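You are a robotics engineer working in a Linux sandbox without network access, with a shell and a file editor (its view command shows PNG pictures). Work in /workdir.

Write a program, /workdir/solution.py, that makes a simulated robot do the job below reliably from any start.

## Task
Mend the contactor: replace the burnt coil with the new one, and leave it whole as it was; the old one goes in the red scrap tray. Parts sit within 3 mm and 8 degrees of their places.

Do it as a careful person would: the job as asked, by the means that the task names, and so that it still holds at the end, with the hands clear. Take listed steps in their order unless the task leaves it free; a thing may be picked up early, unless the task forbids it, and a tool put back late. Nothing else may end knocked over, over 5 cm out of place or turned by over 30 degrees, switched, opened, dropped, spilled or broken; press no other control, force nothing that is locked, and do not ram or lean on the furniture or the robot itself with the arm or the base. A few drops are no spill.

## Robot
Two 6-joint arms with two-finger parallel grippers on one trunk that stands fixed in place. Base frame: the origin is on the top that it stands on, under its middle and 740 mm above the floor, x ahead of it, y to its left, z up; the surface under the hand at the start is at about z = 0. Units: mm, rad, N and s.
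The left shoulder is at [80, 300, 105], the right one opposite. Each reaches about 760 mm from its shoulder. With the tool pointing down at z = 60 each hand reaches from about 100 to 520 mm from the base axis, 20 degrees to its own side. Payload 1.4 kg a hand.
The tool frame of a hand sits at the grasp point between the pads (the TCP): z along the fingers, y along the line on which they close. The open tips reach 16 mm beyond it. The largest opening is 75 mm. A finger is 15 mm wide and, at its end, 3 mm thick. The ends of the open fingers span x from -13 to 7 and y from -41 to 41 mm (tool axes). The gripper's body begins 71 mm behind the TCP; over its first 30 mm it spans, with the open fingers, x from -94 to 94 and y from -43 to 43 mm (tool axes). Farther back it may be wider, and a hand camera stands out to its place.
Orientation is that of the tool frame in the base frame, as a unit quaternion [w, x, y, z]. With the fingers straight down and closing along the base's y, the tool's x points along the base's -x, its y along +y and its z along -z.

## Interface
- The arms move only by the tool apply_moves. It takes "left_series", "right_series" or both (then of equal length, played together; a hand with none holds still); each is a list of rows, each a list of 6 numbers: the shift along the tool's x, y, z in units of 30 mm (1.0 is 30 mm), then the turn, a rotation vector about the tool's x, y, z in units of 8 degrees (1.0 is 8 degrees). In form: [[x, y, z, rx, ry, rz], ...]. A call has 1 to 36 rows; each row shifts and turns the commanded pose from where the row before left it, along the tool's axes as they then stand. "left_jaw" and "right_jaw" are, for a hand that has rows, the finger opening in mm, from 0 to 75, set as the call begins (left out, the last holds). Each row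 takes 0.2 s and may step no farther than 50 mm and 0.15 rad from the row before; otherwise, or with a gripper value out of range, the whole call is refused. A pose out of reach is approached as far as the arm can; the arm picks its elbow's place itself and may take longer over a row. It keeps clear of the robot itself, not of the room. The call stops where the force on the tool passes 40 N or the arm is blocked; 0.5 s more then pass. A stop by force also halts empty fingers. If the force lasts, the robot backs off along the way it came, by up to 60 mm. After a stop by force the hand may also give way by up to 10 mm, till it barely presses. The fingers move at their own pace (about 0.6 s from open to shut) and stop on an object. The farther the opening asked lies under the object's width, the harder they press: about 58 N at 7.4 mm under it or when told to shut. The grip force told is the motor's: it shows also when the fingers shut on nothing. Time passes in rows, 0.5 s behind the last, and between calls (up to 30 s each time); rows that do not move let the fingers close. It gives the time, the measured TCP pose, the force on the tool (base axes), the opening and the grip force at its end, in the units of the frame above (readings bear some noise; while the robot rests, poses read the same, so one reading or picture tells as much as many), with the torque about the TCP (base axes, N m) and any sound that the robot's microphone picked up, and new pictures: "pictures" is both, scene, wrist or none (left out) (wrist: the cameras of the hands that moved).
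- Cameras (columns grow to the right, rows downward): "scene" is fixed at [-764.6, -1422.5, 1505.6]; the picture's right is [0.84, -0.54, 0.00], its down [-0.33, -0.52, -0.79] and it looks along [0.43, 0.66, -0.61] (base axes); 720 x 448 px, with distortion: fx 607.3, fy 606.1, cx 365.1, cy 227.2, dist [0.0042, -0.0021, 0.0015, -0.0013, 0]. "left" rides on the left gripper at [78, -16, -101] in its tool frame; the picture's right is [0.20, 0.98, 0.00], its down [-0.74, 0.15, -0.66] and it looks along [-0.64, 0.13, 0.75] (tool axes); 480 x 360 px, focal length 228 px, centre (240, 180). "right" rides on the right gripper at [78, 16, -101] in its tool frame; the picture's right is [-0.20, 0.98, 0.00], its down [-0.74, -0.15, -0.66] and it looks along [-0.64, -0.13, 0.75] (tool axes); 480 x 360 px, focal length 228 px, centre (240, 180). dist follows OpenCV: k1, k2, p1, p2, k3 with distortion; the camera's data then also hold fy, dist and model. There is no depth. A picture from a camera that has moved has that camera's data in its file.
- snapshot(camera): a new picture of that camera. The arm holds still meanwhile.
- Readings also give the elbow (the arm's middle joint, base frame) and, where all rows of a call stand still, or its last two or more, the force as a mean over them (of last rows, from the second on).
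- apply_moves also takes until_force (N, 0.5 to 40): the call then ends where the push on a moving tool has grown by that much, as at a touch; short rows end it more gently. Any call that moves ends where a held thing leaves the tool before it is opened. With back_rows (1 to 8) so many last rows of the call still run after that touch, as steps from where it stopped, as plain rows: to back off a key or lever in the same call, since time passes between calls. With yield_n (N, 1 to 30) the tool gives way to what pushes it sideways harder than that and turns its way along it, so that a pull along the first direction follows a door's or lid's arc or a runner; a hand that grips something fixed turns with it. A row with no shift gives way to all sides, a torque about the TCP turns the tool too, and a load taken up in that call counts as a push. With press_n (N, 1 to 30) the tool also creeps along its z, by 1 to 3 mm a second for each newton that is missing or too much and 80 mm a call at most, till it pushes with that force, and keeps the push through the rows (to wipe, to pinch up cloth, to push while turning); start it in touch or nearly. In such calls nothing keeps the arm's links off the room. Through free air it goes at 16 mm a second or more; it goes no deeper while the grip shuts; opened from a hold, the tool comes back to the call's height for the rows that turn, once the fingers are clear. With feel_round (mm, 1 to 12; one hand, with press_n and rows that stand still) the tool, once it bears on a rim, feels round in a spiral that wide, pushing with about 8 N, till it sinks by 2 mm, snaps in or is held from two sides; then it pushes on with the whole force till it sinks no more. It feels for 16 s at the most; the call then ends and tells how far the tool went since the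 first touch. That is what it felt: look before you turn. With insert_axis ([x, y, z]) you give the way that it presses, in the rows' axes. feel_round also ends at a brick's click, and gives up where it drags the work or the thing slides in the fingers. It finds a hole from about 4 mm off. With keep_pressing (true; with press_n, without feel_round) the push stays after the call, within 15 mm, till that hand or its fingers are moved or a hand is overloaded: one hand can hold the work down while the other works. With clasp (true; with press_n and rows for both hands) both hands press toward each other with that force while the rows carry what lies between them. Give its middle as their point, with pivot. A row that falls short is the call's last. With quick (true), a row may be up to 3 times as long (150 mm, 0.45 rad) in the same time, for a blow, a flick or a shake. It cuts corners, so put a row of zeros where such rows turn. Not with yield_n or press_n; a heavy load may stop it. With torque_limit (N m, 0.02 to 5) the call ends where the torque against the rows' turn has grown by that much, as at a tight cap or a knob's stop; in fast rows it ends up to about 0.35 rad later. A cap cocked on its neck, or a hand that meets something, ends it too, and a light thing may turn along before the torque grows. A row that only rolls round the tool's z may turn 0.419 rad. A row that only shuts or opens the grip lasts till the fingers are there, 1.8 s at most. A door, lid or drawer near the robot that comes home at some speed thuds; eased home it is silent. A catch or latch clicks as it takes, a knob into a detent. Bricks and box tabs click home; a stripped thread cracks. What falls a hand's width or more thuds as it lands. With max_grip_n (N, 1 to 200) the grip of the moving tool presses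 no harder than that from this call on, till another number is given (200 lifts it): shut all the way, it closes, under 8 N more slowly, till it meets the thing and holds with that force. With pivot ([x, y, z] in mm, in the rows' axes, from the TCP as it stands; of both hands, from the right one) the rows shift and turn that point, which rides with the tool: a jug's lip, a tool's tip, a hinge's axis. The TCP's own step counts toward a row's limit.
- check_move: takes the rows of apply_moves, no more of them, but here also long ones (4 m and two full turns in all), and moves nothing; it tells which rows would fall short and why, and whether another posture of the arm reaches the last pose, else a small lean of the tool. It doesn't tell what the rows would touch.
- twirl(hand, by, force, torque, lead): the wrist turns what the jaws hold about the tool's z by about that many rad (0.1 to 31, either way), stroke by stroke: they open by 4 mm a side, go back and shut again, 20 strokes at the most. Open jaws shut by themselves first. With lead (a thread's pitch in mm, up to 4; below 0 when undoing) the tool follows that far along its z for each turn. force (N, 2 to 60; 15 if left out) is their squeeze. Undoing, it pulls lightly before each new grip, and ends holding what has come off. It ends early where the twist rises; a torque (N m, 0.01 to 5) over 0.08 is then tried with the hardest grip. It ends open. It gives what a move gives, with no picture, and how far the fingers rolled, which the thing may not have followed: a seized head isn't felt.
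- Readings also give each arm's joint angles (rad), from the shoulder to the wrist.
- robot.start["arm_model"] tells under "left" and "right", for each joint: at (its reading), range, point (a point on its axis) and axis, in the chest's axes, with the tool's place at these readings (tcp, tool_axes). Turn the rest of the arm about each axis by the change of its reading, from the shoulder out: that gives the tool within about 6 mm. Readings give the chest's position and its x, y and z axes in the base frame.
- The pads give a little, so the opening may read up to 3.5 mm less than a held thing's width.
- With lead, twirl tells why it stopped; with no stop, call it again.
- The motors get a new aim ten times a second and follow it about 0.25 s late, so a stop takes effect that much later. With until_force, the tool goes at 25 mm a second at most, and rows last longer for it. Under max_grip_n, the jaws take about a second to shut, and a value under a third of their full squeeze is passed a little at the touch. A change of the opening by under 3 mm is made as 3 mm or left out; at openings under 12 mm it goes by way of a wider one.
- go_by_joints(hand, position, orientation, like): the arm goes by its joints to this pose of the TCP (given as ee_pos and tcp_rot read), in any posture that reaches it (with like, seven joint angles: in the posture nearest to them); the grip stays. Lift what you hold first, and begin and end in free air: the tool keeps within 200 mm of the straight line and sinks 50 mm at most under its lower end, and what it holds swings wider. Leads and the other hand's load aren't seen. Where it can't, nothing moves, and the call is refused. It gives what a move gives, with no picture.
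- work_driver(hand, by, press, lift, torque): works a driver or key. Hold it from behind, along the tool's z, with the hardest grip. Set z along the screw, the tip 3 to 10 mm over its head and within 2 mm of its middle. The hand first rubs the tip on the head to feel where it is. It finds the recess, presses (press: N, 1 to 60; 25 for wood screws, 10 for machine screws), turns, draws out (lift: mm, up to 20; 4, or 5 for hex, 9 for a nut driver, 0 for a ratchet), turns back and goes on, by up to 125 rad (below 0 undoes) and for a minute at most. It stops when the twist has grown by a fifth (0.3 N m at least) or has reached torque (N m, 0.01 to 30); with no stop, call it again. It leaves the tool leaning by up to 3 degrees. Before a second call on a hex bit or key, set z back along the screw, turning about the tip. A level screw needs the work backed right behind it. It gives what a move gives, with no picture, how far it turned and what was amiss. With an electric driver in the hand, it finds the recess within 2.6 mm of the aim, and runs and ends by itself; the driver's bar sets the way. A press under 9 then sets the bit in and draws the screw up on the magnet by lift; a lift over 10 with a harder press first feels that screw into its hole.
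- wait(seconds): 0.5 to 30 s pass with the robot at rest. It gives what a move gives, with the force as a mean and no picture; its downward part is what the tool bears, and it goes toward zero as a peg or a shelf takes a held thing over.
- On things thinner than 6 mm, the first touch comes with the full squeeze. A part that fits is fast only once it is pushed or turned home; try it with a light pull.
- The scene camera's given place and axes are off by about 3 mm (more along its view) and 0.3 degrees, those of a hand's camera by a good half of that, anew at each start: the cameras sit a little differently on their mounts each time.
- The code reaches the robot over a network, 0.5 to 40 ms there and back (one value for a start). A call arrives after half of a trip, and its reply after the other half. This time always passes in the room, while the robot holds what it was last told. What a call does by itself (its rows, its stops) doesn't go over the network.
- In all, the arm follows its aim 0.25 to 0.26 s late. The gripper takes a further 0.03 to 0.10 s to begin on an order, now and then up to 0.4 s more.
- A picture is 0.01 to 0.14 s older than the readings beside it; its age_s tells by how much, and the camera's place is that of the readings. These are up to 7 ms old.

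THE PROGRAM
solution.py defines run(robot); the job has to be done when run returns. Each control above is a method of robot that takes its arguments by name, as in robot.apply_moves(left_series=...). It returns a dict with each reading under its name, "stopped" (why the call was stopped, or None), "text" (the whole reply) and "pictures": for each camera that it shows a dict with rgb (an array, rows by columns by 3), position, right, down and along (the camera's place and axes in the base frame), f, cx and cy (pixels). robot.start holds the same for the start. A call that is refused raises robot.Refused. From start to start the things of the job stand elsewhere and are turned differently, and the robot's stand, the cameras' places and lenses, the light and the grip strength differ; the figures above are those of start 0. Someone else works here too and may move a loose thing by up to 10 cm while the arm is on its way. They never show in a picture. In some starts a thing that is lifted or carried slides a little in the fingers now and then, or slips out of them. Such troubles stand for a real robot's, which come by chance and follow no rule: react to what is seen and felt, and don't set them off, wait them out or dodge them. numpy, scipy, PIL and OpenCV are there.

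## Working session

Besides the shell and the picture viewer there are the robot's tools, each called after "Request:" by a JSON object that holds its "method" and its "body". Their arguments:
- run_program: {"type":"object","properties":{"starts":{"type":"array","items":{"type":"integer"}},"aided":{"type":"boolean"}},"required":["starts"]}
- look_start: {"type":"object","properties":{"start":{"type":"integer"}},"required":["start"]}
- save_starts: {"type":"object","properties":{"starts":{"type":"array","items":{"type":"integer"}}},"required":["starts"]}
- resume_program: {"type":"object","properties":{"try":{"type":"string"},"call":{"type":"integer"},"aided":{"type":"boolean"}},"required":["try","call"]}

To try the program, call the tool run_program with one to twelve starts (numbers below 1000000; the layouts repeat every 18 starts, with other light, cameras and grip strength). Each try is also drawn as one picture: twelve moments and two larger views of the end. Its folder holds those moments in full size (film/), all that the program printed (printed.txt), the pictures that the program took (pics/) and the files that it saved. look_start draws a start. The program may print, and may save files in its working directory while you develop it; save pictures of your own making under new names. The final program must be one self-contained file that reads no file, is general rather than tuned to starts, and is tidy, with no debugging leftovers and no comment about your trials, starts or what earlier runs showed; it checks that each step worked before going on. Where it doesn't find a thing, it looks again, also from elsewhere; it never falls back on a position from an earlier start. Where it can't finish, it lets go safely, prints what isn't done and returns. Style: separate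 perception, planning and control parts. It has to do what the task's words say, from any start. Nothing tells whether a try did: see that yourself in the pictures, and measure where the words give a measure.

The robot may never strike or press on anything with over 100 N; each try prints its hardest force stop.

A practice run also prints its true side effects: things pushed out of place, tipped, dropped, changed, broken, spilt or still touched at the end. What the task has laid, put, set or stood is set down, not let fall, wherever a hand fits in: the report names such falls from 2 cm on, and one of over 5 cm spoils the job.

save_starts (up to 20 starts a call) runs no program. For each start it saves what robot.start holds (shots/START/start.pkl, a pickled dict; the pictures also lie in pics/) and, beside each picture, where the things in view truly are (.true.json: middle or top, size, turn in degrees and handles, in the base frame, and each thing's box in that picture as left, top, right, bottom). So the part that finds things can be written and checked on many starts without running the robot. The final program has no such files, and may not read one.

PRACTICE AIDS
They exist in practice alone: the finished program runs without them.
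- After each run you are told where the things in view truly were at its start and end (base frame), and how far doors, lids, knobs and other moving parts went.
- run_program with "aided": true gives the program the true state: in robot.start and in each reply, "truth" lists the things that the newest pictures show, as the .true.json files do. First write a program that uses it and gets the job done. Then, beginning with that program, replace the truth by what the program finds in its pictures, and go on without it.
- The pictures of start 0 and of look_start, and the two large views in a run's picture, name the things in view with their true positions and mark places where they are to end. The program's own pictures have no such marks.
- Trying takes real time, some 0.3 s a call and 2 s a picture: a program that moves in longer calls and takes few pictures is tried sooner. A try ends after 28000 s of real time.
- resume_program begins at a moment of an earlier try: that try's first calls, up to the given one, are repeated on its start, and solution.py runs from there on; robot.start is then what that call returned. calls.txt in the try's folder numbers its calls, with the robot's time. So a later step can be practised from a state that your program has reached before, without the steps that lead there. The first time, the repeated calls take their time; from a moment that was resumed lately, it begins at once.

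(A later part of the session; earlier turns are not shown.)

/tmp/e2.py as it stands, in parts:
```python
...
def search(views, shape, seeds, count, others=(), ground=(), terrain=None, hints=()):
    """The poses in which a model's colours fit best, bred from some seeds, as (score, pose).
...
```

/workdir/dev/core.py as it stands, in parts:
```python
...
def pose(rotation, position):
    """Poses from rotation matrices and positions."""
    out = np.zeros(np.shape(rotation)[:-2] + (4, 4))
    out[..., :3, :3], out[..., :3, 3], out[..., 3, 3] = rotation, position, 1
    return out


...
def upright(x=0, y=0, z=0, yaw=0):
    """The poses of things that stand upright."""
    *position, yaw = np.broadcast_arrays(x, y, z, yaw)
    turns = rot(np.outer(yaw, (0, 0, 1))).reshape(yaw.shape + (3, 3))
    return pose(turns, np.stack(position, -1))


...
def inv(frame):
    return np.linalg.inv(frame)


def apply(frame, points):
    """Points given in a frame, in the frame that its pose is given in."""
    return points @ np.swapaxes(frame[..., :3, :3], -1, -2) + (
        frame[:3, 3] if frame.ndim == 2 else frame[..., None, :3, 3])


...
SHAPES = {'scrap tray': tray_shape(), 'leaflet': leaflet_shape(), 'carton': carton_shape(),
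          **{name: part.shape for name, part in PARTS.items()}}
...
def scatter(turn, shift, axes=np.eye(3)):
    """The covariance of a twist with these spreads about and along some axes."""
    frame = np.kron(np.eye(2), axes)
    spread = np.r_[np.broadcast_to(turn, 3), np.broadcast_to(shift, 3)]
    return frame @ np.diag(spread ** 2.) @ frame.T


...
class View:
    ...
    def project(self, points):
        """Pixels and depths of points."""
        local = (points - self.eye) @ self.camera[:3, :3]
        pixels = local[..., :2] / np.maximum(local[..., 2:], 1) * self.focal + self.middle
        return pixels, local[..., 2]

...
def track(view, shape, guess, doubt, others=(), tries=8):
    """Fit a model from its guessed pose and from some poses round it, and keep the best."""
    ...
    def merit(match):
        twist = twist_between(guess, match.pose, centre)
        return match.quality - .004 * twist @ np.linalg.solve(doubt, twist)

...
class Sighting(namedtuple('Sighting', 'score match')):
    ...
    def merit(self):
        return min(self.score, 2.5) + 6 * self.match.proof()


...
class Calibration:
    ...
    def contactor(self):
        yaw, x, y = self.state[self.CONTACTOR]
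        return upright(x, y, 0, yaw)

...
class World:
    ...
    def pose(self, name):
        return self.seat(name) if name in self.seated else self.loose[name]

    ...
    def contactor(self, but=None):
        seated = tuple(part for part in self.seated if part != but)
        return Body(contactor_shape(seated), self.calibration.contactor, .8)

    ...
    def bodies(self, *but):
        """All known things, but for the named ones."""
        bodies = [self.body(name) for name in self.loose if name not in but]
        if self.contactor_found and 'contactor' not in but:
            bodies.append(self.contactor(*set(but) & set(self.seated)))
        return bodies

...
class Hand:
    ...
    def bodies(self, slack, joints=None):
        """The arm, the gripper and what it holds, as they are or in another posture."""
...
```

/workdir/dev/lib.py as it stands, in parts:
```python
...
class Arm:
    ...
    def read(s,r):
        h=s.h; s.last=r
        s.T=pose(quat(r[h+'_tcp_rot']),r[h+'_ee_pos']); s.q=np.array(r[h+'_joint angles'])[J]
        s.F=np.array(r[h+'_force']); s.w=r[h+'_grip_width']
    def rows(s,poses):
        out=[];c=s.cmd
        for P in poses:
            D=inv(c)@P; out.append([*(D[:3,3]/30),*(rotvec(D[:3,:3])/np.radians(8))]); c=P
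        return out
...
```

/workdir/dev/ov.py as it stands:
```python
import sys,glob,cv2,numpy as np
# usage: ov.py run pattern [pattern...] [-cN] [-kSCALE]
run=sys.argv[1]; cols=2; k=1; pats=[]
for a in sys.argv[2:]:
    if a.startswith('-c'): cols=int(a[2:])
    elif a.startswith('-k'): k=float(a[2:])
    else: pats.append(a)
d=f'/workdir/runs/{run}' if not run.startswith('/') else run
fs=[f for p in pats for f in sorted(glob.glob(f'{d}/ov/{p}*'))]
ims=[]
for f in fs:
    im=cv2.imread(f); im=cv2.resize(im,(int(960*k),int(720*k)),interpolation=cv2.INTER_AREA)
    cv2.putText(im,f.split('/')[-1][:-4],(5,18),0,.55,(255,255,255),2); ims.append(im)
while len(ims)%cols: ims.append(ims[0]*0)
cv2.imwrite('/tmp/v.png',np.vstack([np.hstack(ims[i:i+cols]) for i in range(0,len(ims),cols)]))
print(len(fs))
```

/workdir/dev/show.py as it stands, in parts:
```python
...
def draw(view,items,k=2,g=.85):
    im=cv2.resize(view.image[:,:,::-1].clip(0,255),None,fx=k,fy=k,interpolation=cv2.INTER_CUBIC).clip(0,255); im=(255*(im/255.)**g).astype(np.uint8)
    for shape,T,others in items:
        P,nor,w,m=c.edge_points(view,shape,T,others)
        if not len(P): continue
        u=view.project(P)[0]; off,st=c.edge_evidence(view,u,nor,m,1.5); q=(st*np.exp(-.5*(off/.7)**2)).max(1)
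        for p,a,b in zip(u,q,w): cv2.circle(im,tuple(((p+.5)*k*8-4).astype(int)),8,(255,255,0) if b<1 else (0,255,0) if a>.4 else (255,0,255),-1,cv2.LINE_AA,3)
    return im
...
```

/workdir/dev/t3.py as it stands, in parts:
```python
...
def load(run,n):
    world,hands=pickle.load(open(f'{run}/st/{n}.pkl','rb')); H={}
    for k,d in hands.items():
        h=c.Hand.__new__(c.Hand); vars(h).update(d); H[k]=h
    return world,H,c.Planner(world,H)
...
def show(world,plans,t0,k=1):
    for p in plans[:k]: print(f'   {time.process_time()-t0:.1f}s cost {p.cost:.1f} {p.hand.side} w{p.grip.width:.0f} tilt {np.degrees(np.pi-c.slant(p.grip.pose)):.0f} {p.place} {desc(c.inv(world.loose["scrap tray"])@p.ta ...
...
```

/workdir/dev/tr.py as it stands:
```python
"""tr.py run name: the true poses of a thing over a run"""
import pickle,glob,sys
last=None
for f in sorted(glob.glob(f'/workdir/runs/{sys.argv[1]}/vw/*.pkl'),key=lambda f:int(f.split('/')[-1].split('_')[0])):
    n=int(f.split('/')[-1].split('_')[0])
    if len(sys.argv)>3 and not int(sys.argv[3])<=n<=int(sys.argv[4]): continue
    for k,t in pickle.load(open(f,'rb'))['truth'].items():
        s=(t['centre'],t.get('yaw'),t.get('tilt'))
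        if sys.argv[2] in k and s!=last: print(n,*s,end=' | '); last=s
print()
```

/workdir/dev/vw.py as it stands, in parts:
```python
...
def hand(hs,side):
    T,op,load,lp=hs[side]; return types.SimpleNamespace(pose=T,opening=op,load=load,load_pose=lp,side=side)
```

```bash
cd /workdir/dev; export OMP_NUM_THREADS=1 OPENBLAS_NUM_THREADS=1; python tr.py 032_start91 armature; python tr.py 032_start91 "new coil"; sh lg 032_start91 69 181 190 | grep -E "held|sits|HEARD|locate|refine|TROUBLE|bring"; echo; sh lg 032_start91 358 505 170 | grep -E "held|sits|HEARD|locate|refine|TROUBLE|bring" | awk 'NR<22 || NR%3==0'
```

```text
46 [300.0, 50.0, 67.0] -90.0 0 | 58 [300.0, 51.0, 67.0] -90.0 0 | 82 [299.0, 52.0, 91.0] -90.0 1 | 84 [183.0, -96.0, 37.0] -150.0 1 | 93 [180.0, -100.0, 12.0] -151.0 0 | 167 [181.0, -98.0, 34.0] -149.0 1 | 169 [296.0, 48.0, 98.0] -90.0 0 | 171 [296.0, 50.0, 81.0] -90.0 0 | 173 [297.0, 49.0, 81.0] -90.0 0 | 177 [296.0, 49.0, 73.0] -90.0 1 | 181 [296.0, 49.0, 73.0] -90.0 0 | 202 [295.0, 49.0, 73.0] -89.0 7 | 209 [295.0, 49.0, 73.0] -89.0 8 | 215 [295.0, 49.0, 73.0] -90.0 8 | 275 [296.0, 49.0, 73.0] -90.0 2 | 278 [295.0, 49.0, 73.0] -90.0 7 | 282 [295.0, 50.0, 73.0] -90.0 6 | 285 [295.0, 50.0, 73.0] -90.0 7 | 289 [296.0, 50.0, 73.0] -90.0 4 | 291 [296.0, 50.0, 73.0] -90.0 3 | 293 [296.0, 50.0, 73.0] -90.0 4 | 296 [295.0, 50.0, 73.0] -90.0 8 | 300 [296.0, 50.0, 73.0] -90.0 6 | 303 [295.0, 50.0, 73.0] -90.0 7 | 307 [296.0, 50.0, 73.0] -90.0 5 | 312 [295.0, 50.0, 73.0] -90.0 8 | 314 [295.0, 50.0, 73.0] -90.0 7 | 318 [296.0, 51.0, 73.0] -90.0 6 | 321 [295.0, 51.0, 73.0] -90.0 7 | 325 [299.0, 49.0, 67.0] -91.0 0 | 372 [297.0, 50.0, 92.0] -90.0 1 | 374 [152.0, 82.0, 37.0] -150.0 1 | 382 [151.0, 80.0, 12.0] -151.0 0 | 394 [151.0, 83.0, 40.0] -151.0 3 | 396 [294.0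, 48.0, 100.0] -90.0 2 | 399 [295.0, 50.0, 80.0] -89.0 3 | 401 [296.0, 48.0, 80.0] -90.0 3 | 403 [295.0, 49.0, 80.0] -90.0 3 | 407 [295.0, 50.0, 74.0] -90.0 3 | 443 [295.0, 49.0, 74.0] -90.0 3 | 456 [295.0, 49.0, 74.0] -89.0 3 | 458 [295.0, 49.0, 74.0] -90.0 3 | 463 [295.0, 49.0, 74.0] -89.0 3 | 489 [296.0, 49.0, 73.0] -89.0 1 | 491 [300.0, 49.0, 67.0] -92.0 0 | 501 [299.0, 50.0, 67.0] -90.0 0 | 
0 [299.0, 238.0, 15.0] -8.0 0 | 139 [298.0, 237.0, 43.0] -7.0 1 | 141 [301.0, 49.0, 98.0] -89.0 0 | 144 [300.0, 51.0, 72.0] -90.0 0 | 149 [301.0, 50.0, 46.0] -89.0 0 | 153 [300.0, 50.0, 46.0] -90.0 0 | 181 [301.0, 50.0, 46.0] -90.0 0 | 325 [300.0, 50.0, 46.0] -90.0 0 | 372 [299.0, 49.0, 46.0] -90.0 0 | 487 [300.0, 49.0, 46.0] -90.0 0 | 489 [300.0, 49.0, 46.0] -90.0 1 | 491 [300.0, 50.0, 46.0] -90.0 0 | 
[ 69] locate contact carrier standing r25 merit 4.9 score 1.27 q 0.67 n 324 [151.48 77.76 1.31] yaw -60.3 tilt 0.1 up [-0. -0. 1.] ERR [-1.6 1.3 0.6] yaw 0.2 1.7s
[ 69] locate contact carrier standing r159 merit 4.9 score 1.27 q 0.67 n 324 [151.49 77.76 1.31] yaw -60.3 tilt 0.1 up [-0. -0. 1.] ERR [-1.6 1.3 0.6] yaw 0.2 1.2s
[ 69] > bring armature bench
[ 73] sits armature True q 0.76 n 125 rel [ 0.15 1.65 -1.15] [ 0.35 -0.35 0.38] ERR [ 0.1 0.6 -1.4] yaw 0.4
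[ 82] held armature True q 0.66 n 102 change [ 0.23 -0.05 -0.25] [-0.14 0.09 -0.62] rel [-1.02 1.99 79.64] [ 0.82 0.32 -0.17] ERR [ 0. -0.2 -0.1] yaw -0.2
[ 84] held armature True q 0.67 n 103 change [0.51 0.43 0.25] [-0.56 0.84 0.66] rel [-118.03 -145.65 27.6 ] [ 0.91 1.19 -60.27] ERR [-0.9 0.1 1.8] yaw -0.3
[ 93] locate armature standing r25 merit 5.8 score 2.28 q 0.74 n 116 [ 179.26 -103.86 -1.5 ] yaw -59.6 tilt 0.3 up [0.01 0. 1. ] ERR [ 1. -0.4 -2.3] yaw 1.0 1.2s
[ 93] locate armature standing r159 merit 5.8 score 2.30 q 0.74 n 116 [ 179.25 -103.84 -1.48] yaw 120.4 tilt 0.3 up [-0.01 -0. 1. ] ERR [ 1. -0.4 -2.2] yaw 1.0 0.6s
[ 93] > bring burnt coil scrap tray
[ 98] sits burnt coil True q 0.62 n 179 rel [ 2.03 0.62 -2.02] [-0.07 -0.88 0.31] ERR [ 1.8 -0.4 -2. ] yaw 0.3
[110] held burnt coil True q 0.53 n 209 change [ 0.06 0.23 -0.11] [-0.14 0.84 -0.11] rel [-1.33 -1.61 75.68] [-0.5 1.12 -0.44] ERR [ 1. -0.5 -1.3] yaw -0.4
[112] held burnt coil True q 0.49 n 218 change [ 0.43 0.26 -0.03] [ 0.14 -0.12 0.32] rel [ 22.53 -268.12 66.55] [ 0.43 -0.99 89.16] ERR [-0.6 -1.4 -0.4] yaw -0.8
[113] locate scrap tray standing r25 merit 6.3 score 1.81 q 0.84 n 217 [ 319.24 -223.37 -1.95] yaw 0.5 tilt 0.4 up [-0.01 0. 1. ] ERR [-1.3 -1.7 -2. ] yaw -0.1 1.5s
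[113] locate scrap tray standing r159 merit 6.2 score 1.72 q 0.85 n 217 [ 319.25 -223.39 -1.98] yaw 0.5 tilt 0.5 up [-0.01 0. 1. ] ERR [-1.2 -1.7 -2. ] yaw -0.0 1.7s
[124] locate burnt coil fallen r33 merit 4.7 score 1.81 q 0.56 n 203 [ 320.02 -223.42 3.56] yaw 90.2 tilt 0.8 up [ 0.01 -0.01 1. ] ERR [-0.7 -2. 0.6] yaw -0.3 2.8s
[124] > bring new coil contactor
[129] locate new coil standing r25 merit 5.4 score 1.81 q 0.67 n 230 [293.93 239.82 -3.26] yaw 82.2 tilt 1.0 up [0.01 0.01 1. ] ERR [-1.2 3.4 -3.2] yaw -0.4 1.2s
[129] locate new coil standing r159 merit 5.4 score 1.81 q 0.67 n 230 [293.93 239.81 -3.26] yaw 82.2 tilt 1.0 up [0.01 0.01 1. ] ERR [-1.2 3.4 -3.2] yaw -0.4 1.2s
[136] refine new coil q 0.52 n 339 rel [-0.97 -0.31 -0.28] [ 0.22 -0.19 0.16] ERR [-1. 2.4 -3.5] yaw -0.2
[139] held new coil True q 0.52 n 305 change [0.09 0.04 0.22] [ 0.15 -0.04 0.08] rel [ -3.21 189.71 24.66] [ 1.93 0. 82.25] ERR [-0.9 2.4 -3.3] yaw -0.8
[141] held new coil True q 0.80 n 304 change [-0.06 0.14 -0.06] [ 0.03 -0.01 -0.15] rel [ 1.02 -1.09 83.21] [-0.45 -0.21 0.24] ERR [-0. 0. 0.3] yaw -0.8
[144] held new coil True q 0.81 n 305 change [-0.02 0.01 0. ] [-0.06 -0.11 0.03] rel [-0.18 0.24 57.46] [ 0.02 0.09 -0.16] ERR [-0.2 -0.8 0.5] yaw -0.2
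[149] held new coil True q 0.77 n 267 change [-0.02 -0.02 0.01] [-0.02 -0. 0.08] rel [ 0.27 -0.45 31.76] [ 0.03 0.22 -0.05] ERR [-0.7 -0.5 0.8] yaw -1.0
[153] sits new coil True q 0.83 n 225 rel [ 0.63 -0.46 0.49] [-0.32 -0.25 0.39] ERR [ 0.6 -0.4 0.6] yaw 0.4
[153] > bring armature contactor
[157] locate armature standing r25 merit 6.3 score 2.44 q 0.81 n 116 [ 180.5 -104.84 -4.2 ] yaw -59.9 tilt 0.4 up [0. 0.01 1. ] ERR [ 1.3 -2.3 -4.9] yaw 0.5 0.8s
[157] locate armature standing r159 merit 6.3 score 2.44 q 0.81 n 116 [ 180.5 -104.84 -4.2 ] yaw -59.9 tilt 0.4 up [0. 0.01 1. ] ERR [ 1.3 -2.3 -4.9] yaw 0.5 0.8s
[163] refine armature q 0.71 n 128 rel [0.16 0.6 1.66] [ 0. -0.08 1.34] ERR [ 1.9 -2.1 -3.3] yaw 1.8
[167] held armature True q 0.71 n 103 change [-0.48 -0.08 0.18] [1.01 0.29 1.25] rel [-117.75 -149.18 21.07] [ 0.8 0.22 -58.93] ERR [ 1.2 -1.3 -1.7] yaw 0.1
[169] held armature True q 0.57 n 104 change [ 0.05 0.97 -0.11] [-0.09 -0.14 -0.94] rel [ 0.1 -0.78 81.21] [ 0.25 0.91 -0.08] ERR [ 4.3 1.2 -5.5] yaw -0.1
[171] held armature True q 0.59 n 105 change [ 0.01 0. -0. ] [ 0.08 0.05 -0.04] rel [ 0.03 0.98 64.62] [0.37 0.32 0.09] ERR [ 4.1 0.9 -5.1] yaw 0.1
[173] held armature True q 0.62 n 105 change [-0. 0.05 -0.01] [-0.09 -0.01 0.06] rel [ 0.7 0.13 64.84] [0.1 0.3 0.13] ERR [ 3.8 1.1 -4.9] yaw 0.1
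[177] held armature True q 0.58 n 105 change [ 0.01 0.01 -0.01] [ 0.01 0.02 -0.01] rel [ 0.2 -0.15 56.52] [ 0.01 -0.52 -0.01] ERR [ 4.1 0.8 -5.2] yaw -0.0
[181] sits armature True q 0.70 n 113 rel [-1.05 -0.42 0.95] [-0.33 0.18 0.54] ERR [ 3. 0.6 -5.3] yaw 0.5
[181] > bring contact carrier contactor

[359] sits armature True q 0.68 n 116 rel [-0.45 -0.81 -0.94] [-0.82 -0.17 -0.93] ERR [ 0.5 0.3 -1.2] yaw 0.1
[360] > bring armature bench
[363] sits armature True q 0.73 n 118 rel [ 0.31 -0.36 -1.85] [-0.39 -0.42 -0.73] ERR [ 1.2 0.7 -2.1] yaw 0.3
[372] held armature True q 0.64 n 104 change [ 0.05 0.87 -0.12] [-0.13 -1.12 -0.46] rel [-2.59 -0.39 82.12] [ 0.42 1.68 -0.16] ERR [ 0.7 -0.5 1.4] yaw -0.1
[374] held armature True q 0.76 n 104 change [ 0.11 -0.01 -0.01] [-0.14 0.01 0.14] rel [-149.77 32.9 27.58] [ 0.93 0.57 -60.32] ERR [-1.8 0.7 1.8] yaw -0.3
[382] locate armature fallen r28 merit 5.9 score 2.35 q 0.74 n 120 [148.91 77.91 -1.11] yaw -60.3 tilt 0.3 up [ 0. -0. 1.] ERR [ 0.1 0.6 -1.9] yaw 0.3 1.9s
[382] > bring armature contactor
[385] locate armature fallen r28 merit 6.5 score 4.70 q 0.74 n 298 [149.59 75.25 -3.18] yaw -60.7 tilt 4.6 up [ 0.04 -0.07 1. ] ERR [ 1.1 -1.3 -4. ] yaw -0.2 3.5s
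[391] refine armature q 0.72 n 130 rel [ 1.37 -0.57 0.45] [0.06 0.07 0.1 ] ERR [ 1.3 -2.8 -3.4] yaw -0.1
[394] held armature True q 0.69 n 105 change [0.2 0.02 0.06] [0.03 0.21 1.38] rel [-148.61 30.9 26.6 ] [ -4.04 1.13 -61.25] ERR [ 1. -1.6 -2.2] yaw -0.2
[396] held armature True q 0.58 n 105 change [ 0.01 -0.31 -0.19] [ 0.02 -0.36 -0.24] rel [-0.65 -1.3 84.37] [-0.02 -0.42 -0.35] ERR [ 5.3 0.7 -4.4] yaw -0.4
[399] held armature True q 0.54 n 106 change [-0.2 -0.35 0.47] [ 0.44 0.69 -0.39] rel [ 0.35 2.05 64.72] [-0.11 -0.29 0.59] ERR [ 5.3 2.1 -4. ] yaw -0.4
[401] held armature True q 0.55 n 104 change [ 0.03 0.08 -0.13] [-0.11 -0.14 0.1 ] rel [ 0.85 -0.5 64.16] [-0.49 -0.21 0. ] ERR [ 4.8 1.6 -4.6] yaw 0.0
[403] held armature True q 0.55 n 104 change [ 0. -0.06 0.07] [ 0.09 0.06 -0.07] rel [-0.02 0.7 64. ] [-0.24 -0.02 0.08] ERR [ 5. 1.7 -4.8] yaw 0.1
[407] held armature True q 0.56 n 105 change [-0.09 0.12 -0.05] [0.04 0.02 0. ] rel [-0.1 0.89 58.39] [-0.15 0.03 0.05] ERR [ 4.9 0.9 -4.4] yaw 0.0
[411] sits armature True q 0.64 n 113 rel [-0.55 0.43 1.04] [-1.44 0.17 -0.47] ERR [ 4.5 0.7 -6.2] yaw -0.5
[411] > bring contact carrier contactor
[415] locate contact carrier standing r25 merit 5.7 score 1.58 q 0.75 n 305 [329.45 228.01 0.52] yaw -0.1 tilt 0.1 up [-0. 0. 1.] ERR [ 0.7 1.2 -0.2] yaw 0.5 0.8s
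[415] locate contact carrier standing r159 merit 5.7 score 1.58 q 0.75 n 305 [329.46 228.01 0.52] yaw -0.1 tilt 0.1 up [-0. -0. 1.] ERR [ 0.7 1.2 -0.2] yaw 0.5 0.9s
[422] refine contact carrier q 0.72 n 318 rel [ 0.28 -0.07 -0.39] [-0.02 -0.34 0.14] ERR [ 0.8 1.1 -0.6] yaw 0.6
[425] held contact carrier True q 0.70 n 265 change [-0.19 -0.45 -0.1 ] [-0.08 -1.45 0.04] rel [ 32.11 178.26 30.01] [-0.11 -0.75 -0.48] ERR [-0.1 0.3 -0.7] yaw 0.5
[432] held contact carrier True q 0.67 n 263 change [-0.03 0.61 -0.04] [0.11 0. 0.06] rel [ 0.11 0.33 86. ] [-0.76 0.04 -0.33] ERR [ 0.1 0.6 -1.7] yaw -0.3
[439] held contact carrier True q 0.67 n 265 change [-0. 0.57 -0.08] [ 0.12 -0.01 0.11] rel [ 0.13 -0.13 86.03] [-1.15 0.03 -0.55] ERR [ 0.1 0.3 -1.7] yaw -0.5
[445] held contact carrier True q 0.67 n 264 change [ 0.06 -0.01 -0.03] [ 0.01 -0. 0.02] rel [-0.35 0.5 86.65] [-0.62 -0.57 0.16] ERR [ 0.5 -0.3 -1.1] yaw 0.2
[451] held contact carrier True q 0.66 n 264 change [-0.01 -0.03 -0. ] [-0.02 -0.01 0.04] rel [-0.42 0.43 86.64] [-0.65 -0.54 -0.06] ERR [ 0.4 -0.3 -1.1] yaw -0.1
[458] held contact carrier True q 0.66 n 265 change [ 0.07 -0.04 -0.01] [ 0.07 -0.01 -0.03] rel [ 1.33 0.32 86.55] [ 0.39 -0.26 -0.06] ERR [ 0.2 0.2 -1.2] yaw -0.1
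[470] held contact carrier True q 0.67 n 248 change [0.04 0.06 0.03] [-0.05 -0.01 0.03] rel [ 2.24 -0.72 86.92] [-0.41 -0.79 0.14] ERR [-0. -0.6 -0.8] yaw 0.1
[476] held contact carrier True q 0.67 n 247 change [ 0.02 -0. 0.03] [0. 0.01 0. ] rel [ 2.04 -0.66 86.9 ] [-0.44 -0.72 0.19] ERR [-0.2 -0.5 -0.9] yaw 0.2
[487] held contact carrier TrueSLID q 0.30 n 239 change [-0.05 12.93 -0.02] [1.34 0.17 0.58] rel [ 1.14 -0.65 80.84] [-1.47 10.53 0.28] ERR [-0.3 -0.1 -1.2] yaw 0.1
[493] held contact carrier True q 0.62 n 199 change [-0.16 0.04 0.01] [-0.2 -0.03 -0. ] rel [-1.84 -0.03 78.14] [ 0.1 -0.09 0.13] ERR [ 0.1 -0.1 -0.6] yaw 0.1
[501] held contact carrier True q 0.60 n 191 change [-0.1 0.15 0.11] [-0.18 0.04 0.02] rel [-1.19 -0.15 71.03] [ 0.04 -0.11 -0.05] ERR [-0.2 -0.2 -0.7] yaw -0.1
```

```bash
cd /workdir/dev; export OMP_NUM_THREADS=1 OPENBLAS_NUM_THREADS=1; sh lg 032_start91 139 200 190 | grep -E "view"; sh lg 032_start91 359 430 190 | grep -E "view"; python ov.py 032_start91 169_view 171_view 181_view 196_view -k0.9
```

```text
[139] view left a=False q=0.00 n=0 innov [0. 0. 0.] [0. 0. 0.] None
[141] view left a=True q=0.82 n=427 innov [ 0.48 0.28 -0.14] [-1.14 1.86 -2.7 ] True mah 1/189 q0=0.82
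[144] view left a=True q=0.77 n=459 innov [ 0.13 -0.04 0.02] [-0.01 0.79 -0.45] True mah 1/157 q0=0.77
[149] view left a=True q=0.75 n=533 innov [-0. -0.17 -0.08] [ 0.32 -0.2 -0.68] True mah 2/155 q0=0.75
[153] view left a=True q=0.81 n=468 innov [-0.04 0.25 0.38] [0.9 1.61 1.16] True mah 10/185 q0=0.81
[157] view left a=True q=0.67 n=258 innov [-0.6 0.14 -0.27] [-1.91 -3.63 0.72] True mah 4/105 q0=0.68
[163] view left a=True q=0.58 n=128 innov [ 0.07 -0.23 0.28] [ 1.34 1.24 -0.83] True mah 1/76 q0=0.61
[167] view left a=True q=0.58 n=211 innov [-0.91 -0.43 0.24] [ 2.73 0.3 -1.58] True mah 4/83 q0=0.62
[169] view left a=True q=0.82 n=424 innov [0.22 0.5 0.03] [-1.15 1.89 -1.14] True mah 2/189 q0=0.82
[171] view left a=True q=0.80 n=443 innov [-0. -0.04 -0.24] [-1.16 -1.26 -0.64] True mah 11/178 q0=0.80
[173] view left a=True q=0.81 n=447 innov [-0.06 0.15 -0.09] [-0.96 -0.29 -0.08] True mah 4/186 q0=0.82
[177] view left a=True q=0.82 n=449 innov [-0. -0.13 -0.01] [ 0.29 0. -0.37] True mah 1/190 q0=0.82
[181] view left a=True q=0.86 n=334 innov [-0.02 0.12 0.04] [0.72 0.23 1.71] True mah 4/212 q0=0.87
[185] view left a=True q=0.71 n=354 innov [-0.21 0.11 -0.02] [ 1.01 -0.29 -1.27] True mah 2/129 q0=0.72
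[191] view left a=True q=0.63 n=286 innov [-0.39 -0.23 0.24] [ 2.77 -0.75 0.17] True mah 3/101 q0=0.66
[194] view left a=True q=0.69 n=268 innov [-0.1 -0.14 0.11] [ 1.33 0.67 -0.63] True mah 2/117 q0=0.70
[196] view left a=True q=0.86 n=309 innov [ 0.29 0.2 -0.15] [-1.51 1.12 -0.3 ] True mah 1/208 q0=0.86
[199] view left a=True q=0.85 n=381 innov [ 0.09 -0.15 -0.12] [-0.32 -0.03 -0.16] True mah 1/206 q0=0.85
[359] view left a=True q=0.85 n=349 innov [-0.43 0.04 -0.03] [-0.38 -0.98 4.16] True mah 6/207 q0=0.86
[363] view left a=True q=0.80 n=387 innov [0.11 0.27 0.2 ] [ 0.5 1.87 -0.47] True mah 4/177 q0=0.81
[368] view left a=True q=0.78 n=450 innov [-0.24 -0.18 -0.11] [-0.92 -0.6 -0.06] True mah 4/170 q0=0.79
[372] view left a=True q=0.77 n=398 innov [ 0.46 -0.22 0.25] [ 1.32 -0.2 -0.09] True mah 6/169 q0=0.79
[374] view left a=True q=0.69 n=300 innov [-0.62 0.17 -0.27] [-0.63 -1.88 1.08] True mah 2/119 q0=0.70
[382] view left a=True q=0.73 n=311 innov [-0.15 0.08 0.01] [ 0.35 0.8 -0.26] True mah 1/135 q0=0.73
[385] view left a=True q=0.73 n=334 innov [-0.35 -0.13 -0.05] [ 0.87 -0.99 0.56] True mah 1/135 q0=0.73
[391] view left a=True q=0.65 n=311 innov [0.11 0.34 0.03] [-1.78 0.83 -1.28] True mah 2/101 q0=0.66
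[394] view left a=True q=0.71 n=326 innov [-0.29 -0.24 0.13] [ 2.71 -0.34 0.43] True mah 6/128 q0=0.72
[396] view left a=True q=0.82 n=416 innov [0.35 0.28 0.06] [-1.3 1.98 -0.49] True mah 1/185 q0=0.82
[399] view left a=True q=0.81 n=440 innov [ 0.07 0.06 -0.15] [-0.93 -0.11 -0.69] True mah 2/182 q0=0.81
[401] view left a=True q=0.81 n=444 innov [-0.18 -0.13 -0.18] [ 0.12 -1.12 0.73] True mah 5/185 q0=0.82
[403] view left a=True q=0.81 n=438 innov [ 0.06 -0.02 -0. ] [-0.38 0.28 0.04] True mah 1/181 q0=0.81
[407] view left a=True q=0.82 n=447 innov [ 0.11 -0.08 -0.17] [-1.2 -0.64 -1.1 ] True mah 6/188 q0=0.82
[411] view left a=True q=0.85 n=338 innov [-0.02 0.15 -0.05] [ 0.51 -0.09 1.59] True mah 4/205 q0=0.86
[415] view left a=True q=0.71 n=321 innov [1.12 0.55 0.31] [ 0.17 1.97 -5.23] True mah 9/130 q0=0.72
[422] view left a=True q=0.77 n=220 innov [-0.19 -0.03 -0.23] [-0.74 -1.48 -0.47] True mah 3/154 q0=0.78
[425] view left a=True q=0.73 n=268 innov [ 0.29 0.26 -0.25] [ 0.28 -0.24 0.49] True mah 1/140 q0=0.75
[427] view left a=True q=0.83 n=331 innov [-0.52 -0.18 -0.05] [ 0.45 -1.03 3.03] True mah 3/191 q0=0.83
[429] view left a=True q=0.84 n=370 innov [-0.22 -0.04 0.1 ] [ 0.28 -0.65 0.21] True mah 1/194 q0=0.84
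4
```

View /tmp/v.png

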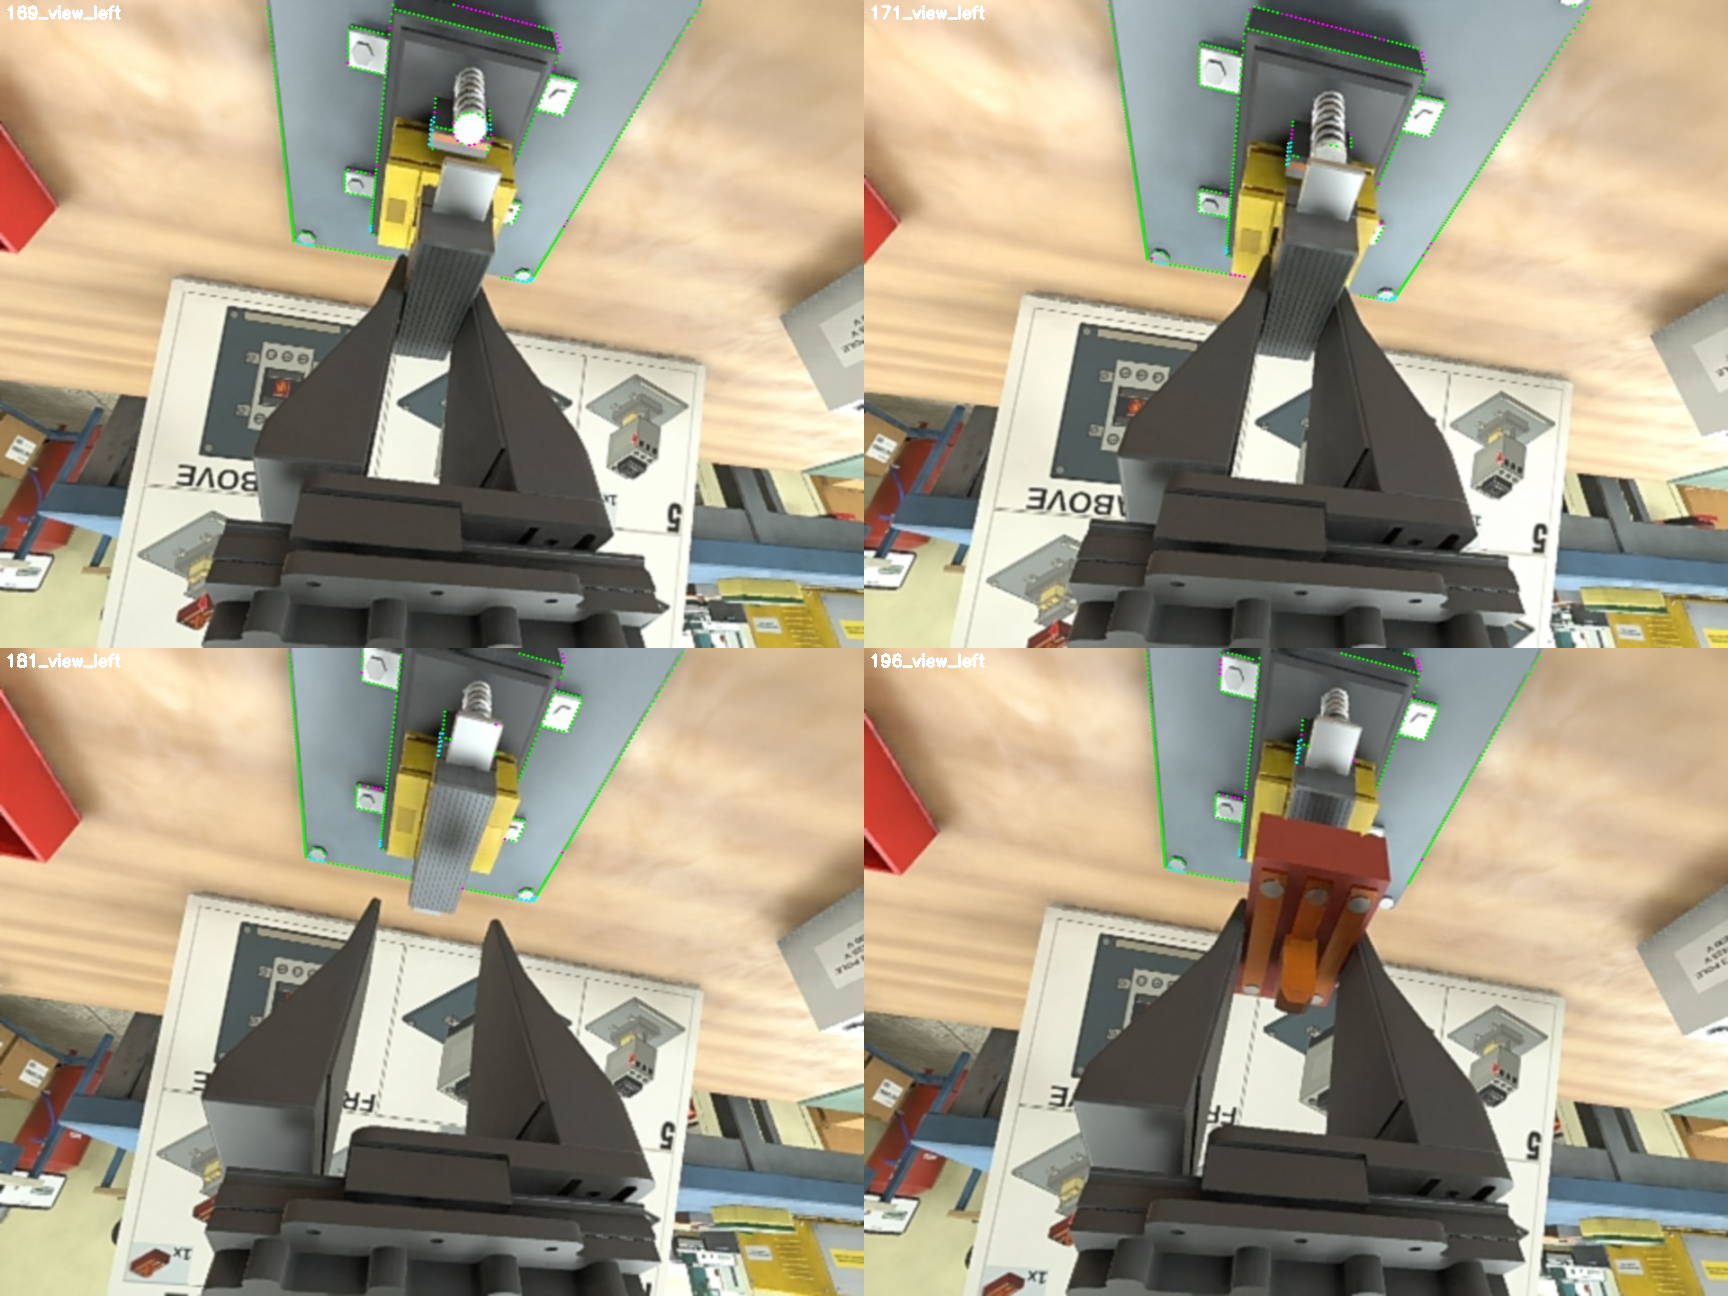

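```bash
cd /workdir/dev; export OMP_NUM_THREADS=1 OPENBLAS_NUM_THREADS=1; cat show.py | head -40; sed -n '/^def armature_shape/,/^def /p' ../src/1_geometry.py; cat > t.py <<'E'
import pickle,sys,glob,numpy as np, core as c, vw, show, cv2
from core import *
np.set_printoptions(precision=1,suppress=True,linewidth=200)
d='/workdir/runs/'+sys.argv[1]; ims=[]
for n in map(int,sys.argv[2:]):
    f=glob.glob(f'{d}/vw/{n:03d}_*.pkl')[0]
    v,w,hs,truth=vw.load(f); C=pickle.load(open(f,'rb'))['C']; sh=SHAPES['armature']
    t=truth['steel armature']; h=vw.hand(hs,v.side)
    est=h.pose@h.load_pose if h.load else w.pose('armature')
    true=w.calibration.contactor@inv(C)@upright(*t['centre'],np.radians(t['yaw']+90))@upright(*-sh.centre)
    v.blockers=[b for b in v.blockers if b.shape is not sh]; others=w.bodies('armature'); row=[]
    for T in (est,true):
        m=track(v,sh,T,scatter(.02,1),others); print(n,'q',round(m.quality,2),round(m.support),apply(m.pose,sh.centre)-apply(true,sh.centre))
        im=show.draw(v,[(sh,m.pose,others)],4); p=(v.project(apply(true,sh.centre))[0]*4).astype(int)
        im=np.pad(im,((400,400),(400,400),(0,0))); row.append(im[p[1]+80:p[1]+660,p[0]+200:p[0]+600])
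    sight=apply(true,sh.centre)-v.eye; sight/=np.linalg.norm(sight)
    print('   scan',[ (k,round(float(track(v,sh,upright(*k*sight)@true,scatter(.02,(1,1,.05),np.linalg.svd(sight[None])[2][::-1].T),others,4).quality),2)) for k in range(-6,11,2)])
    ims.append(np.vstack(row))
cv2.imwrite('/tmp/v.png',np.hstack(ims))
E
python t.py 032_start91 163 167 171 181
```

```text
import cv2,numpy as np
import core as c
def draw(view,items,k=2,g=.85):
    im=cv2.resize(view.image[:,:,::-1].clip(0,255),None,fx=k,fy=k,interpolation=cv2.INTER_CUBIC).clip(0,255); im=(255*(im/255.)**g).astype(np.uint8)
    for shape,T,others in items:
        P,nor,w,m=c.edge_points(view,shape,T,others)
        if not len(P): continue
        u=view.project(P)[0]; off,st=c.edge_evidence(view,u,nor,m,1.5); q=(st*np.exp(-.5*(off/.7)**2)).max(1)
        for p,a,b in zip(u,q,w): cv2.circle(im,tuple(((p+.5)*k*8-4).astype(int)),8,(255,255,0) if b<1 else (0,255,0) if a>.4 else (255,0,255),-1,cv2.LINE_AA,3)
    return im
def sheet(ims,cols,out='/tmp/v.png'):
    ims=list(ims)
    while len(ims)%cols: ims.append(ims[0]*0)
    cv2.imwrite(out,np.vstack([np.hstack(ims[i:i+cols]) for i in range(0,len(ims),cols)]))
def armature_shape():
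    shape = Shape()
    shape.box('steel', -29.2, 29.2, -9.85, 9.85, 9.3, 22.5, 'top sides')
    shape.box('steel', -7, 7, -9.85, 9.85, 0, 9.3, 'sides foot')
    for side in (-1, 1):
        shape.box('steel', side * 29.2, side * 44, -7.1, 7.1, 9.3, 11.2, 'top')
        shape.box('steel', side * 20.7, side * 29.2, -9.85, 9.85, 0, 9.3, 'sides foot')
        shape.loop([(x, y, 9.3) for x, y in rectangle(side * 7, side * 20.7, -9.85, 9.85)])
    return shape.finish(mass_height=13)


def coil_shape(burnt):
163 q 0.7 129 [ 2.  -2.3 -3.5]
163 q 0.66 145 [-0.8  0.1  0.8]
   scan [(-6, 0.55), (-4, 0.58), (-2, 0.69), (0, 0.65), (2, 0.66), (4, 0.69), (6, 0.61), (8, 0.6), (10, 0.6)]
167 q 0.67 103 [ 1.2 -1.1 -1.5]
167 q 0.71 104 [ 0.6 -0.6  0.1]
   scan [(-6, 0.56), (-4, 0.58), (-2, 0.59), (0, 0.68), (2, 0.7), (4, 0.61), (6, 0.55), (8, 0.54), (10, 0.48)]
171 q 0.55 103 [ 3.9  0.9 -5. ]
171 q 0.61 109 [ 0.2 -0.3  0.1]
   scan [(-6, 0.41), (-4, 0.55), (-2, 0.54), (0, 0.6), (2, 0.58), (4, 0.59), (6, 0.52), (8, 0.52), (10, 0.51)]
181 q 0.7 112 [ 3.4  0.8 -5.8]
181 q 0.75 114 [ 0.3 -0.5 -0.1]
   scan [(-6, 0.65), (-4, 0.67), (-2, 0.73), (0, 0.75), (2, 0.72), (4, 0.7), (6, 0.7), (8, 0.68), (10, 0.63)]
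```

View /tmp/v.png

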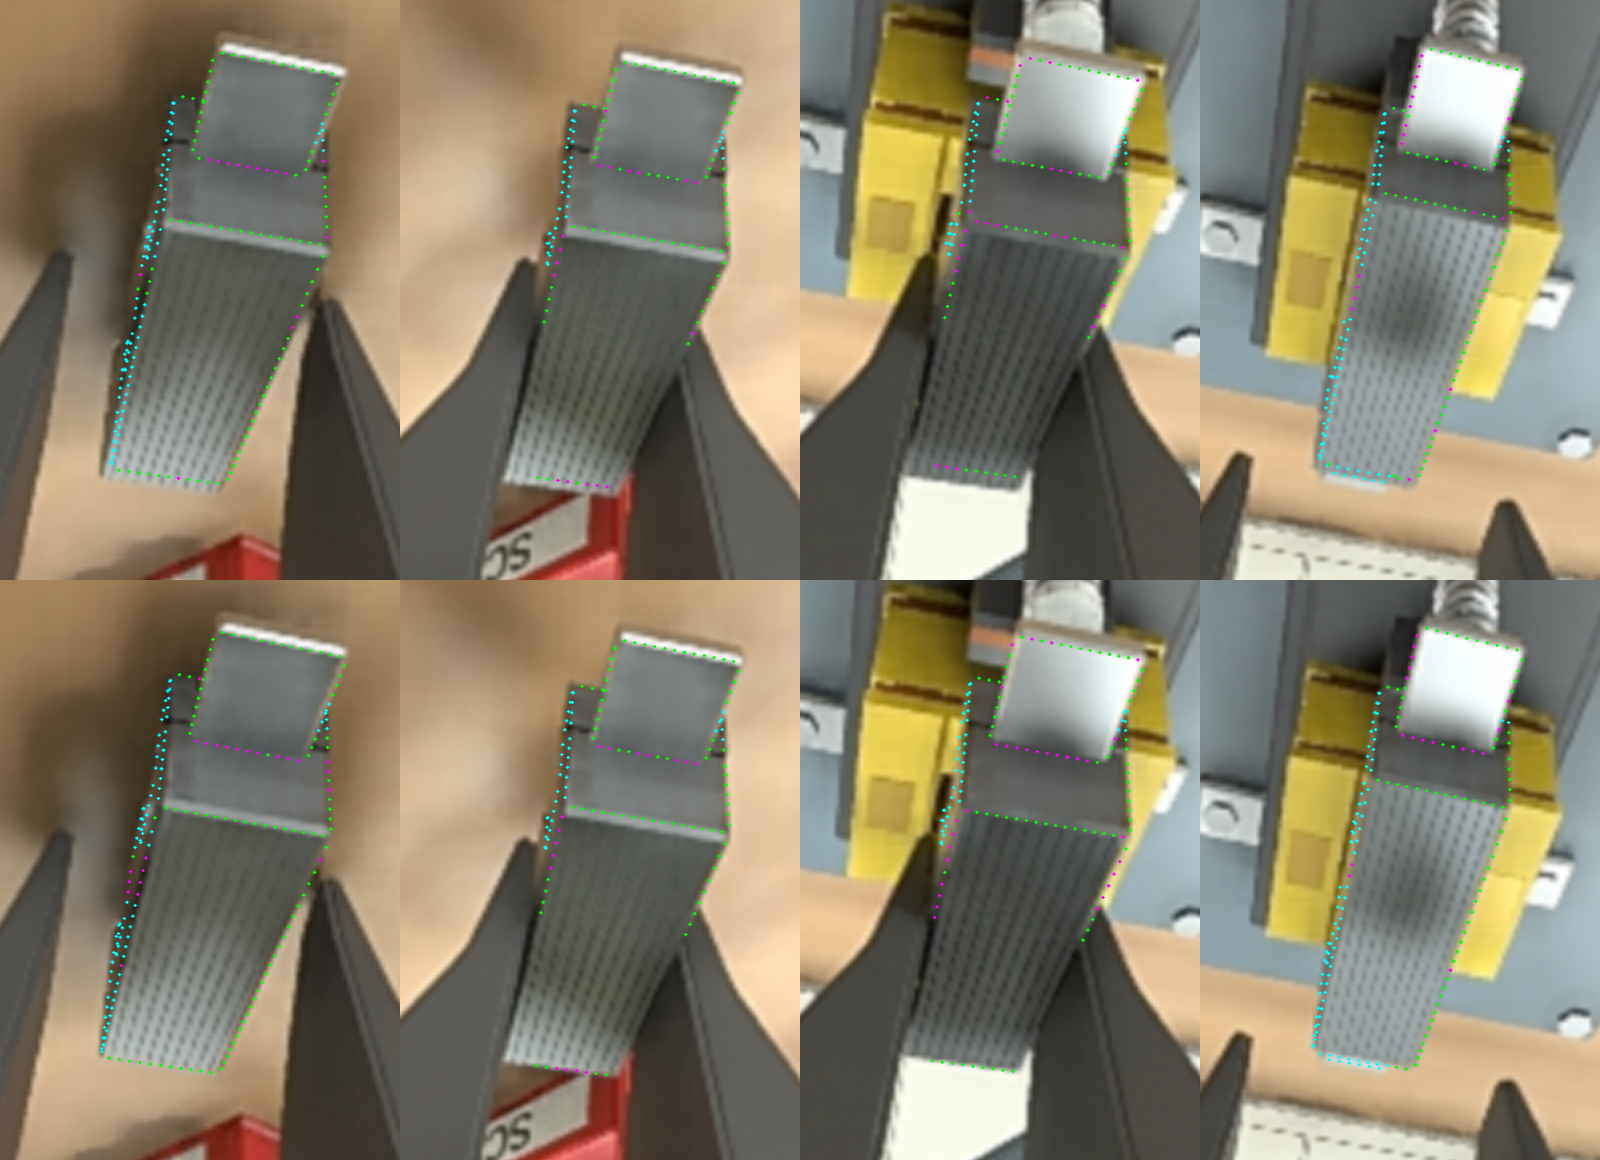

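```bash
cd /workdir/dev; export OMP_NUM_THREADS=1 OPENBLAS_NUM_THREADS=1; cat > t.py <<'E'
import re,glob,sys,numpy as np
np.set_printoptions(precision=1,suppress=True,linewidth=200)
name=sys.argv[1]; rows=[]
num=lambda s:np.array(s.split(),float)
for d in sorted(glob.glob('/workdir/runs/02[3-9]*')+glob.glob('/workdir/runs/03*')):
    try: L=open(d+'/log.txt').read().split('\n')
    except: continue
    ref=None; infit=False; anch=None
    for l in L:
        m=re.search(r'view (left|right) anchored=(\w+)',l)
        if m: anch=m[2]=='True'
        m=re.search(rf'locate {name} \w+ r\d+ merit.*? n \d+ \[([^\]]*)\].*ERR \[([^\]]*)\]',l)
        if m: z0=num(m[1])[2]
        m=re.search(rf'refine {name} .*rel \[([^\]]*)\].*ERR \[([^\]]*)\]',l)
        if m: ref=(z0,z0+num(m[1])[2],num(m[2])[2],anch)
        if '> fit_in' in l: infit=True
        if '> bring' in l: infit=False
        m=re.search(rf'held {name} True(SLID)? .*ERR \[([^\]]*)\]',l)
        if m and m[1]: ref=None
        if m and infit and ref:
            e=num(m[2]); rows.append((*ref,*e)); infit=False
            if abs(e[2])>2.5 and len(sys.argv)>2: print(d[-11:],l[:5],np.array(ref),e)
            ref=None
R=np.array(rows)
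for a in (0,1):
    r=R[R[:,3]==a]; print(name,'anchored',a,len(r),'seen z',r[:,1].mean().round(1),r[:,1].std().round(1),'err mean',r[:,4:].mean(0),'sd',r[:,4:].std(0),'| err if level were 0:',(r[:,6]-r[:,1]).mean().round(1),(r[:,6]-r[:,1]).std().round(1),'slope',np.polyfit(r[:,1],r[:,6],1).round(2))
E
python t.py armature 1; python t.py "contact carrier"; python t.py "new coil"; python t.py cover
```

```text
023_start13 [141  [-1.   0.6  0.1  1. ] [ 2.   0.5 -2.6]
024_start16 [147  [-2.3 -3.5 -3.8  1. ] [ 2.9  0.6 -2.6]
/024_start2 [168  [-0.6 -0.8 -1.6  0. ] [ 3.  -0.5 -3.1]
/025_start2 [178  [-2.1 -0.4 -0.9  0. ] [ 3.8 -0.2 -5.6]
027_start59 [214  [-3.4 -3.4 -4.2  0. ] [ 3.  -0.5 -2.9]
027_start61 [203  [-3.9 -6.4 -7.2  0. ] [ 3.2  0.8 -3.1]
027_start62 [250  [ 1.2  0.6 -0.2  1. ] [ 2.4 -0.4 -3.1]
028_start86 [201  [-2.  -5.3 -6.1  1. ] [ 3.1 -1.1 -4.8]
032_start88 [169  [-2.7 -2.8 -3.6  1. ] [ 2.9  0.3 -2.7]
032_start91 [169  [-4.2 -2.5 -3.3  1. ] [ 4.3  1.2 -5.5]
032_start91 [396  [-3.2 -2.7 -3.4  1. ] [ 5.3  0.7 -4.4]
armature anchored 0 24 seen z -0.4 3.4 err mean [ 1.6  0.1 -1.4] sd [1.1 0.5 1.2] | err if level were 0: -1.1 3.1 slope [ 0.1 -1.4]
armature anchored 1 47 seen z -0.0 1.8 err mean [ 1.4 -0.  -1.3] sd [1.1 0.6 1.3] | err if level were 0: -1.3 1.6 slope [ 0.4 -1.3]
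contact carrier anchored 0 11 seen z -0.1 3.4 err mean [ 0.4 -0.  -1.3] sd [0.5 0.4 0.6] | err if level were 0: -1.2 3.5 slope [ 0.  -1.3]
contact carrier anchored 1 66 seen z 0.8 1.0 err mean [ 0.3 -0.1 -1.3] sd [0.4 0.4 0.6] | err if level were 0: -2.1 1.1 slope [ 0.1 -1.3]
new coil anchored 0 15 seen z 1.6 2.8 err mean [-0.   0.   0.4] sd [0.4 0.4 0.4] | err if level were 0: -1.2 2.7 slope [0.  0.3]
new coil anchored 1 56 seen z 0.3 2.1 err mean [0.  0.  0.2] sd [0.4 0.4 0.7] | err if level were 0: -0.2 2.2 slope [-0.   0.2]
cover anchored 0 52 seen z -1.4 1.6 err mean [ 0.5 -0.  -0.1] sd [1.2 0.8 1. ] | err if level were 0: 1.4 1.9 slope [ 0.  -0.1]
cover anchored 1 17 seen z 1.2 0.9 err mean [-0.   0.5  1.6] sd [0.8 1.5 2. ] | err if level were 0: 0.4 2.1 slope [0.3 1.2]
```

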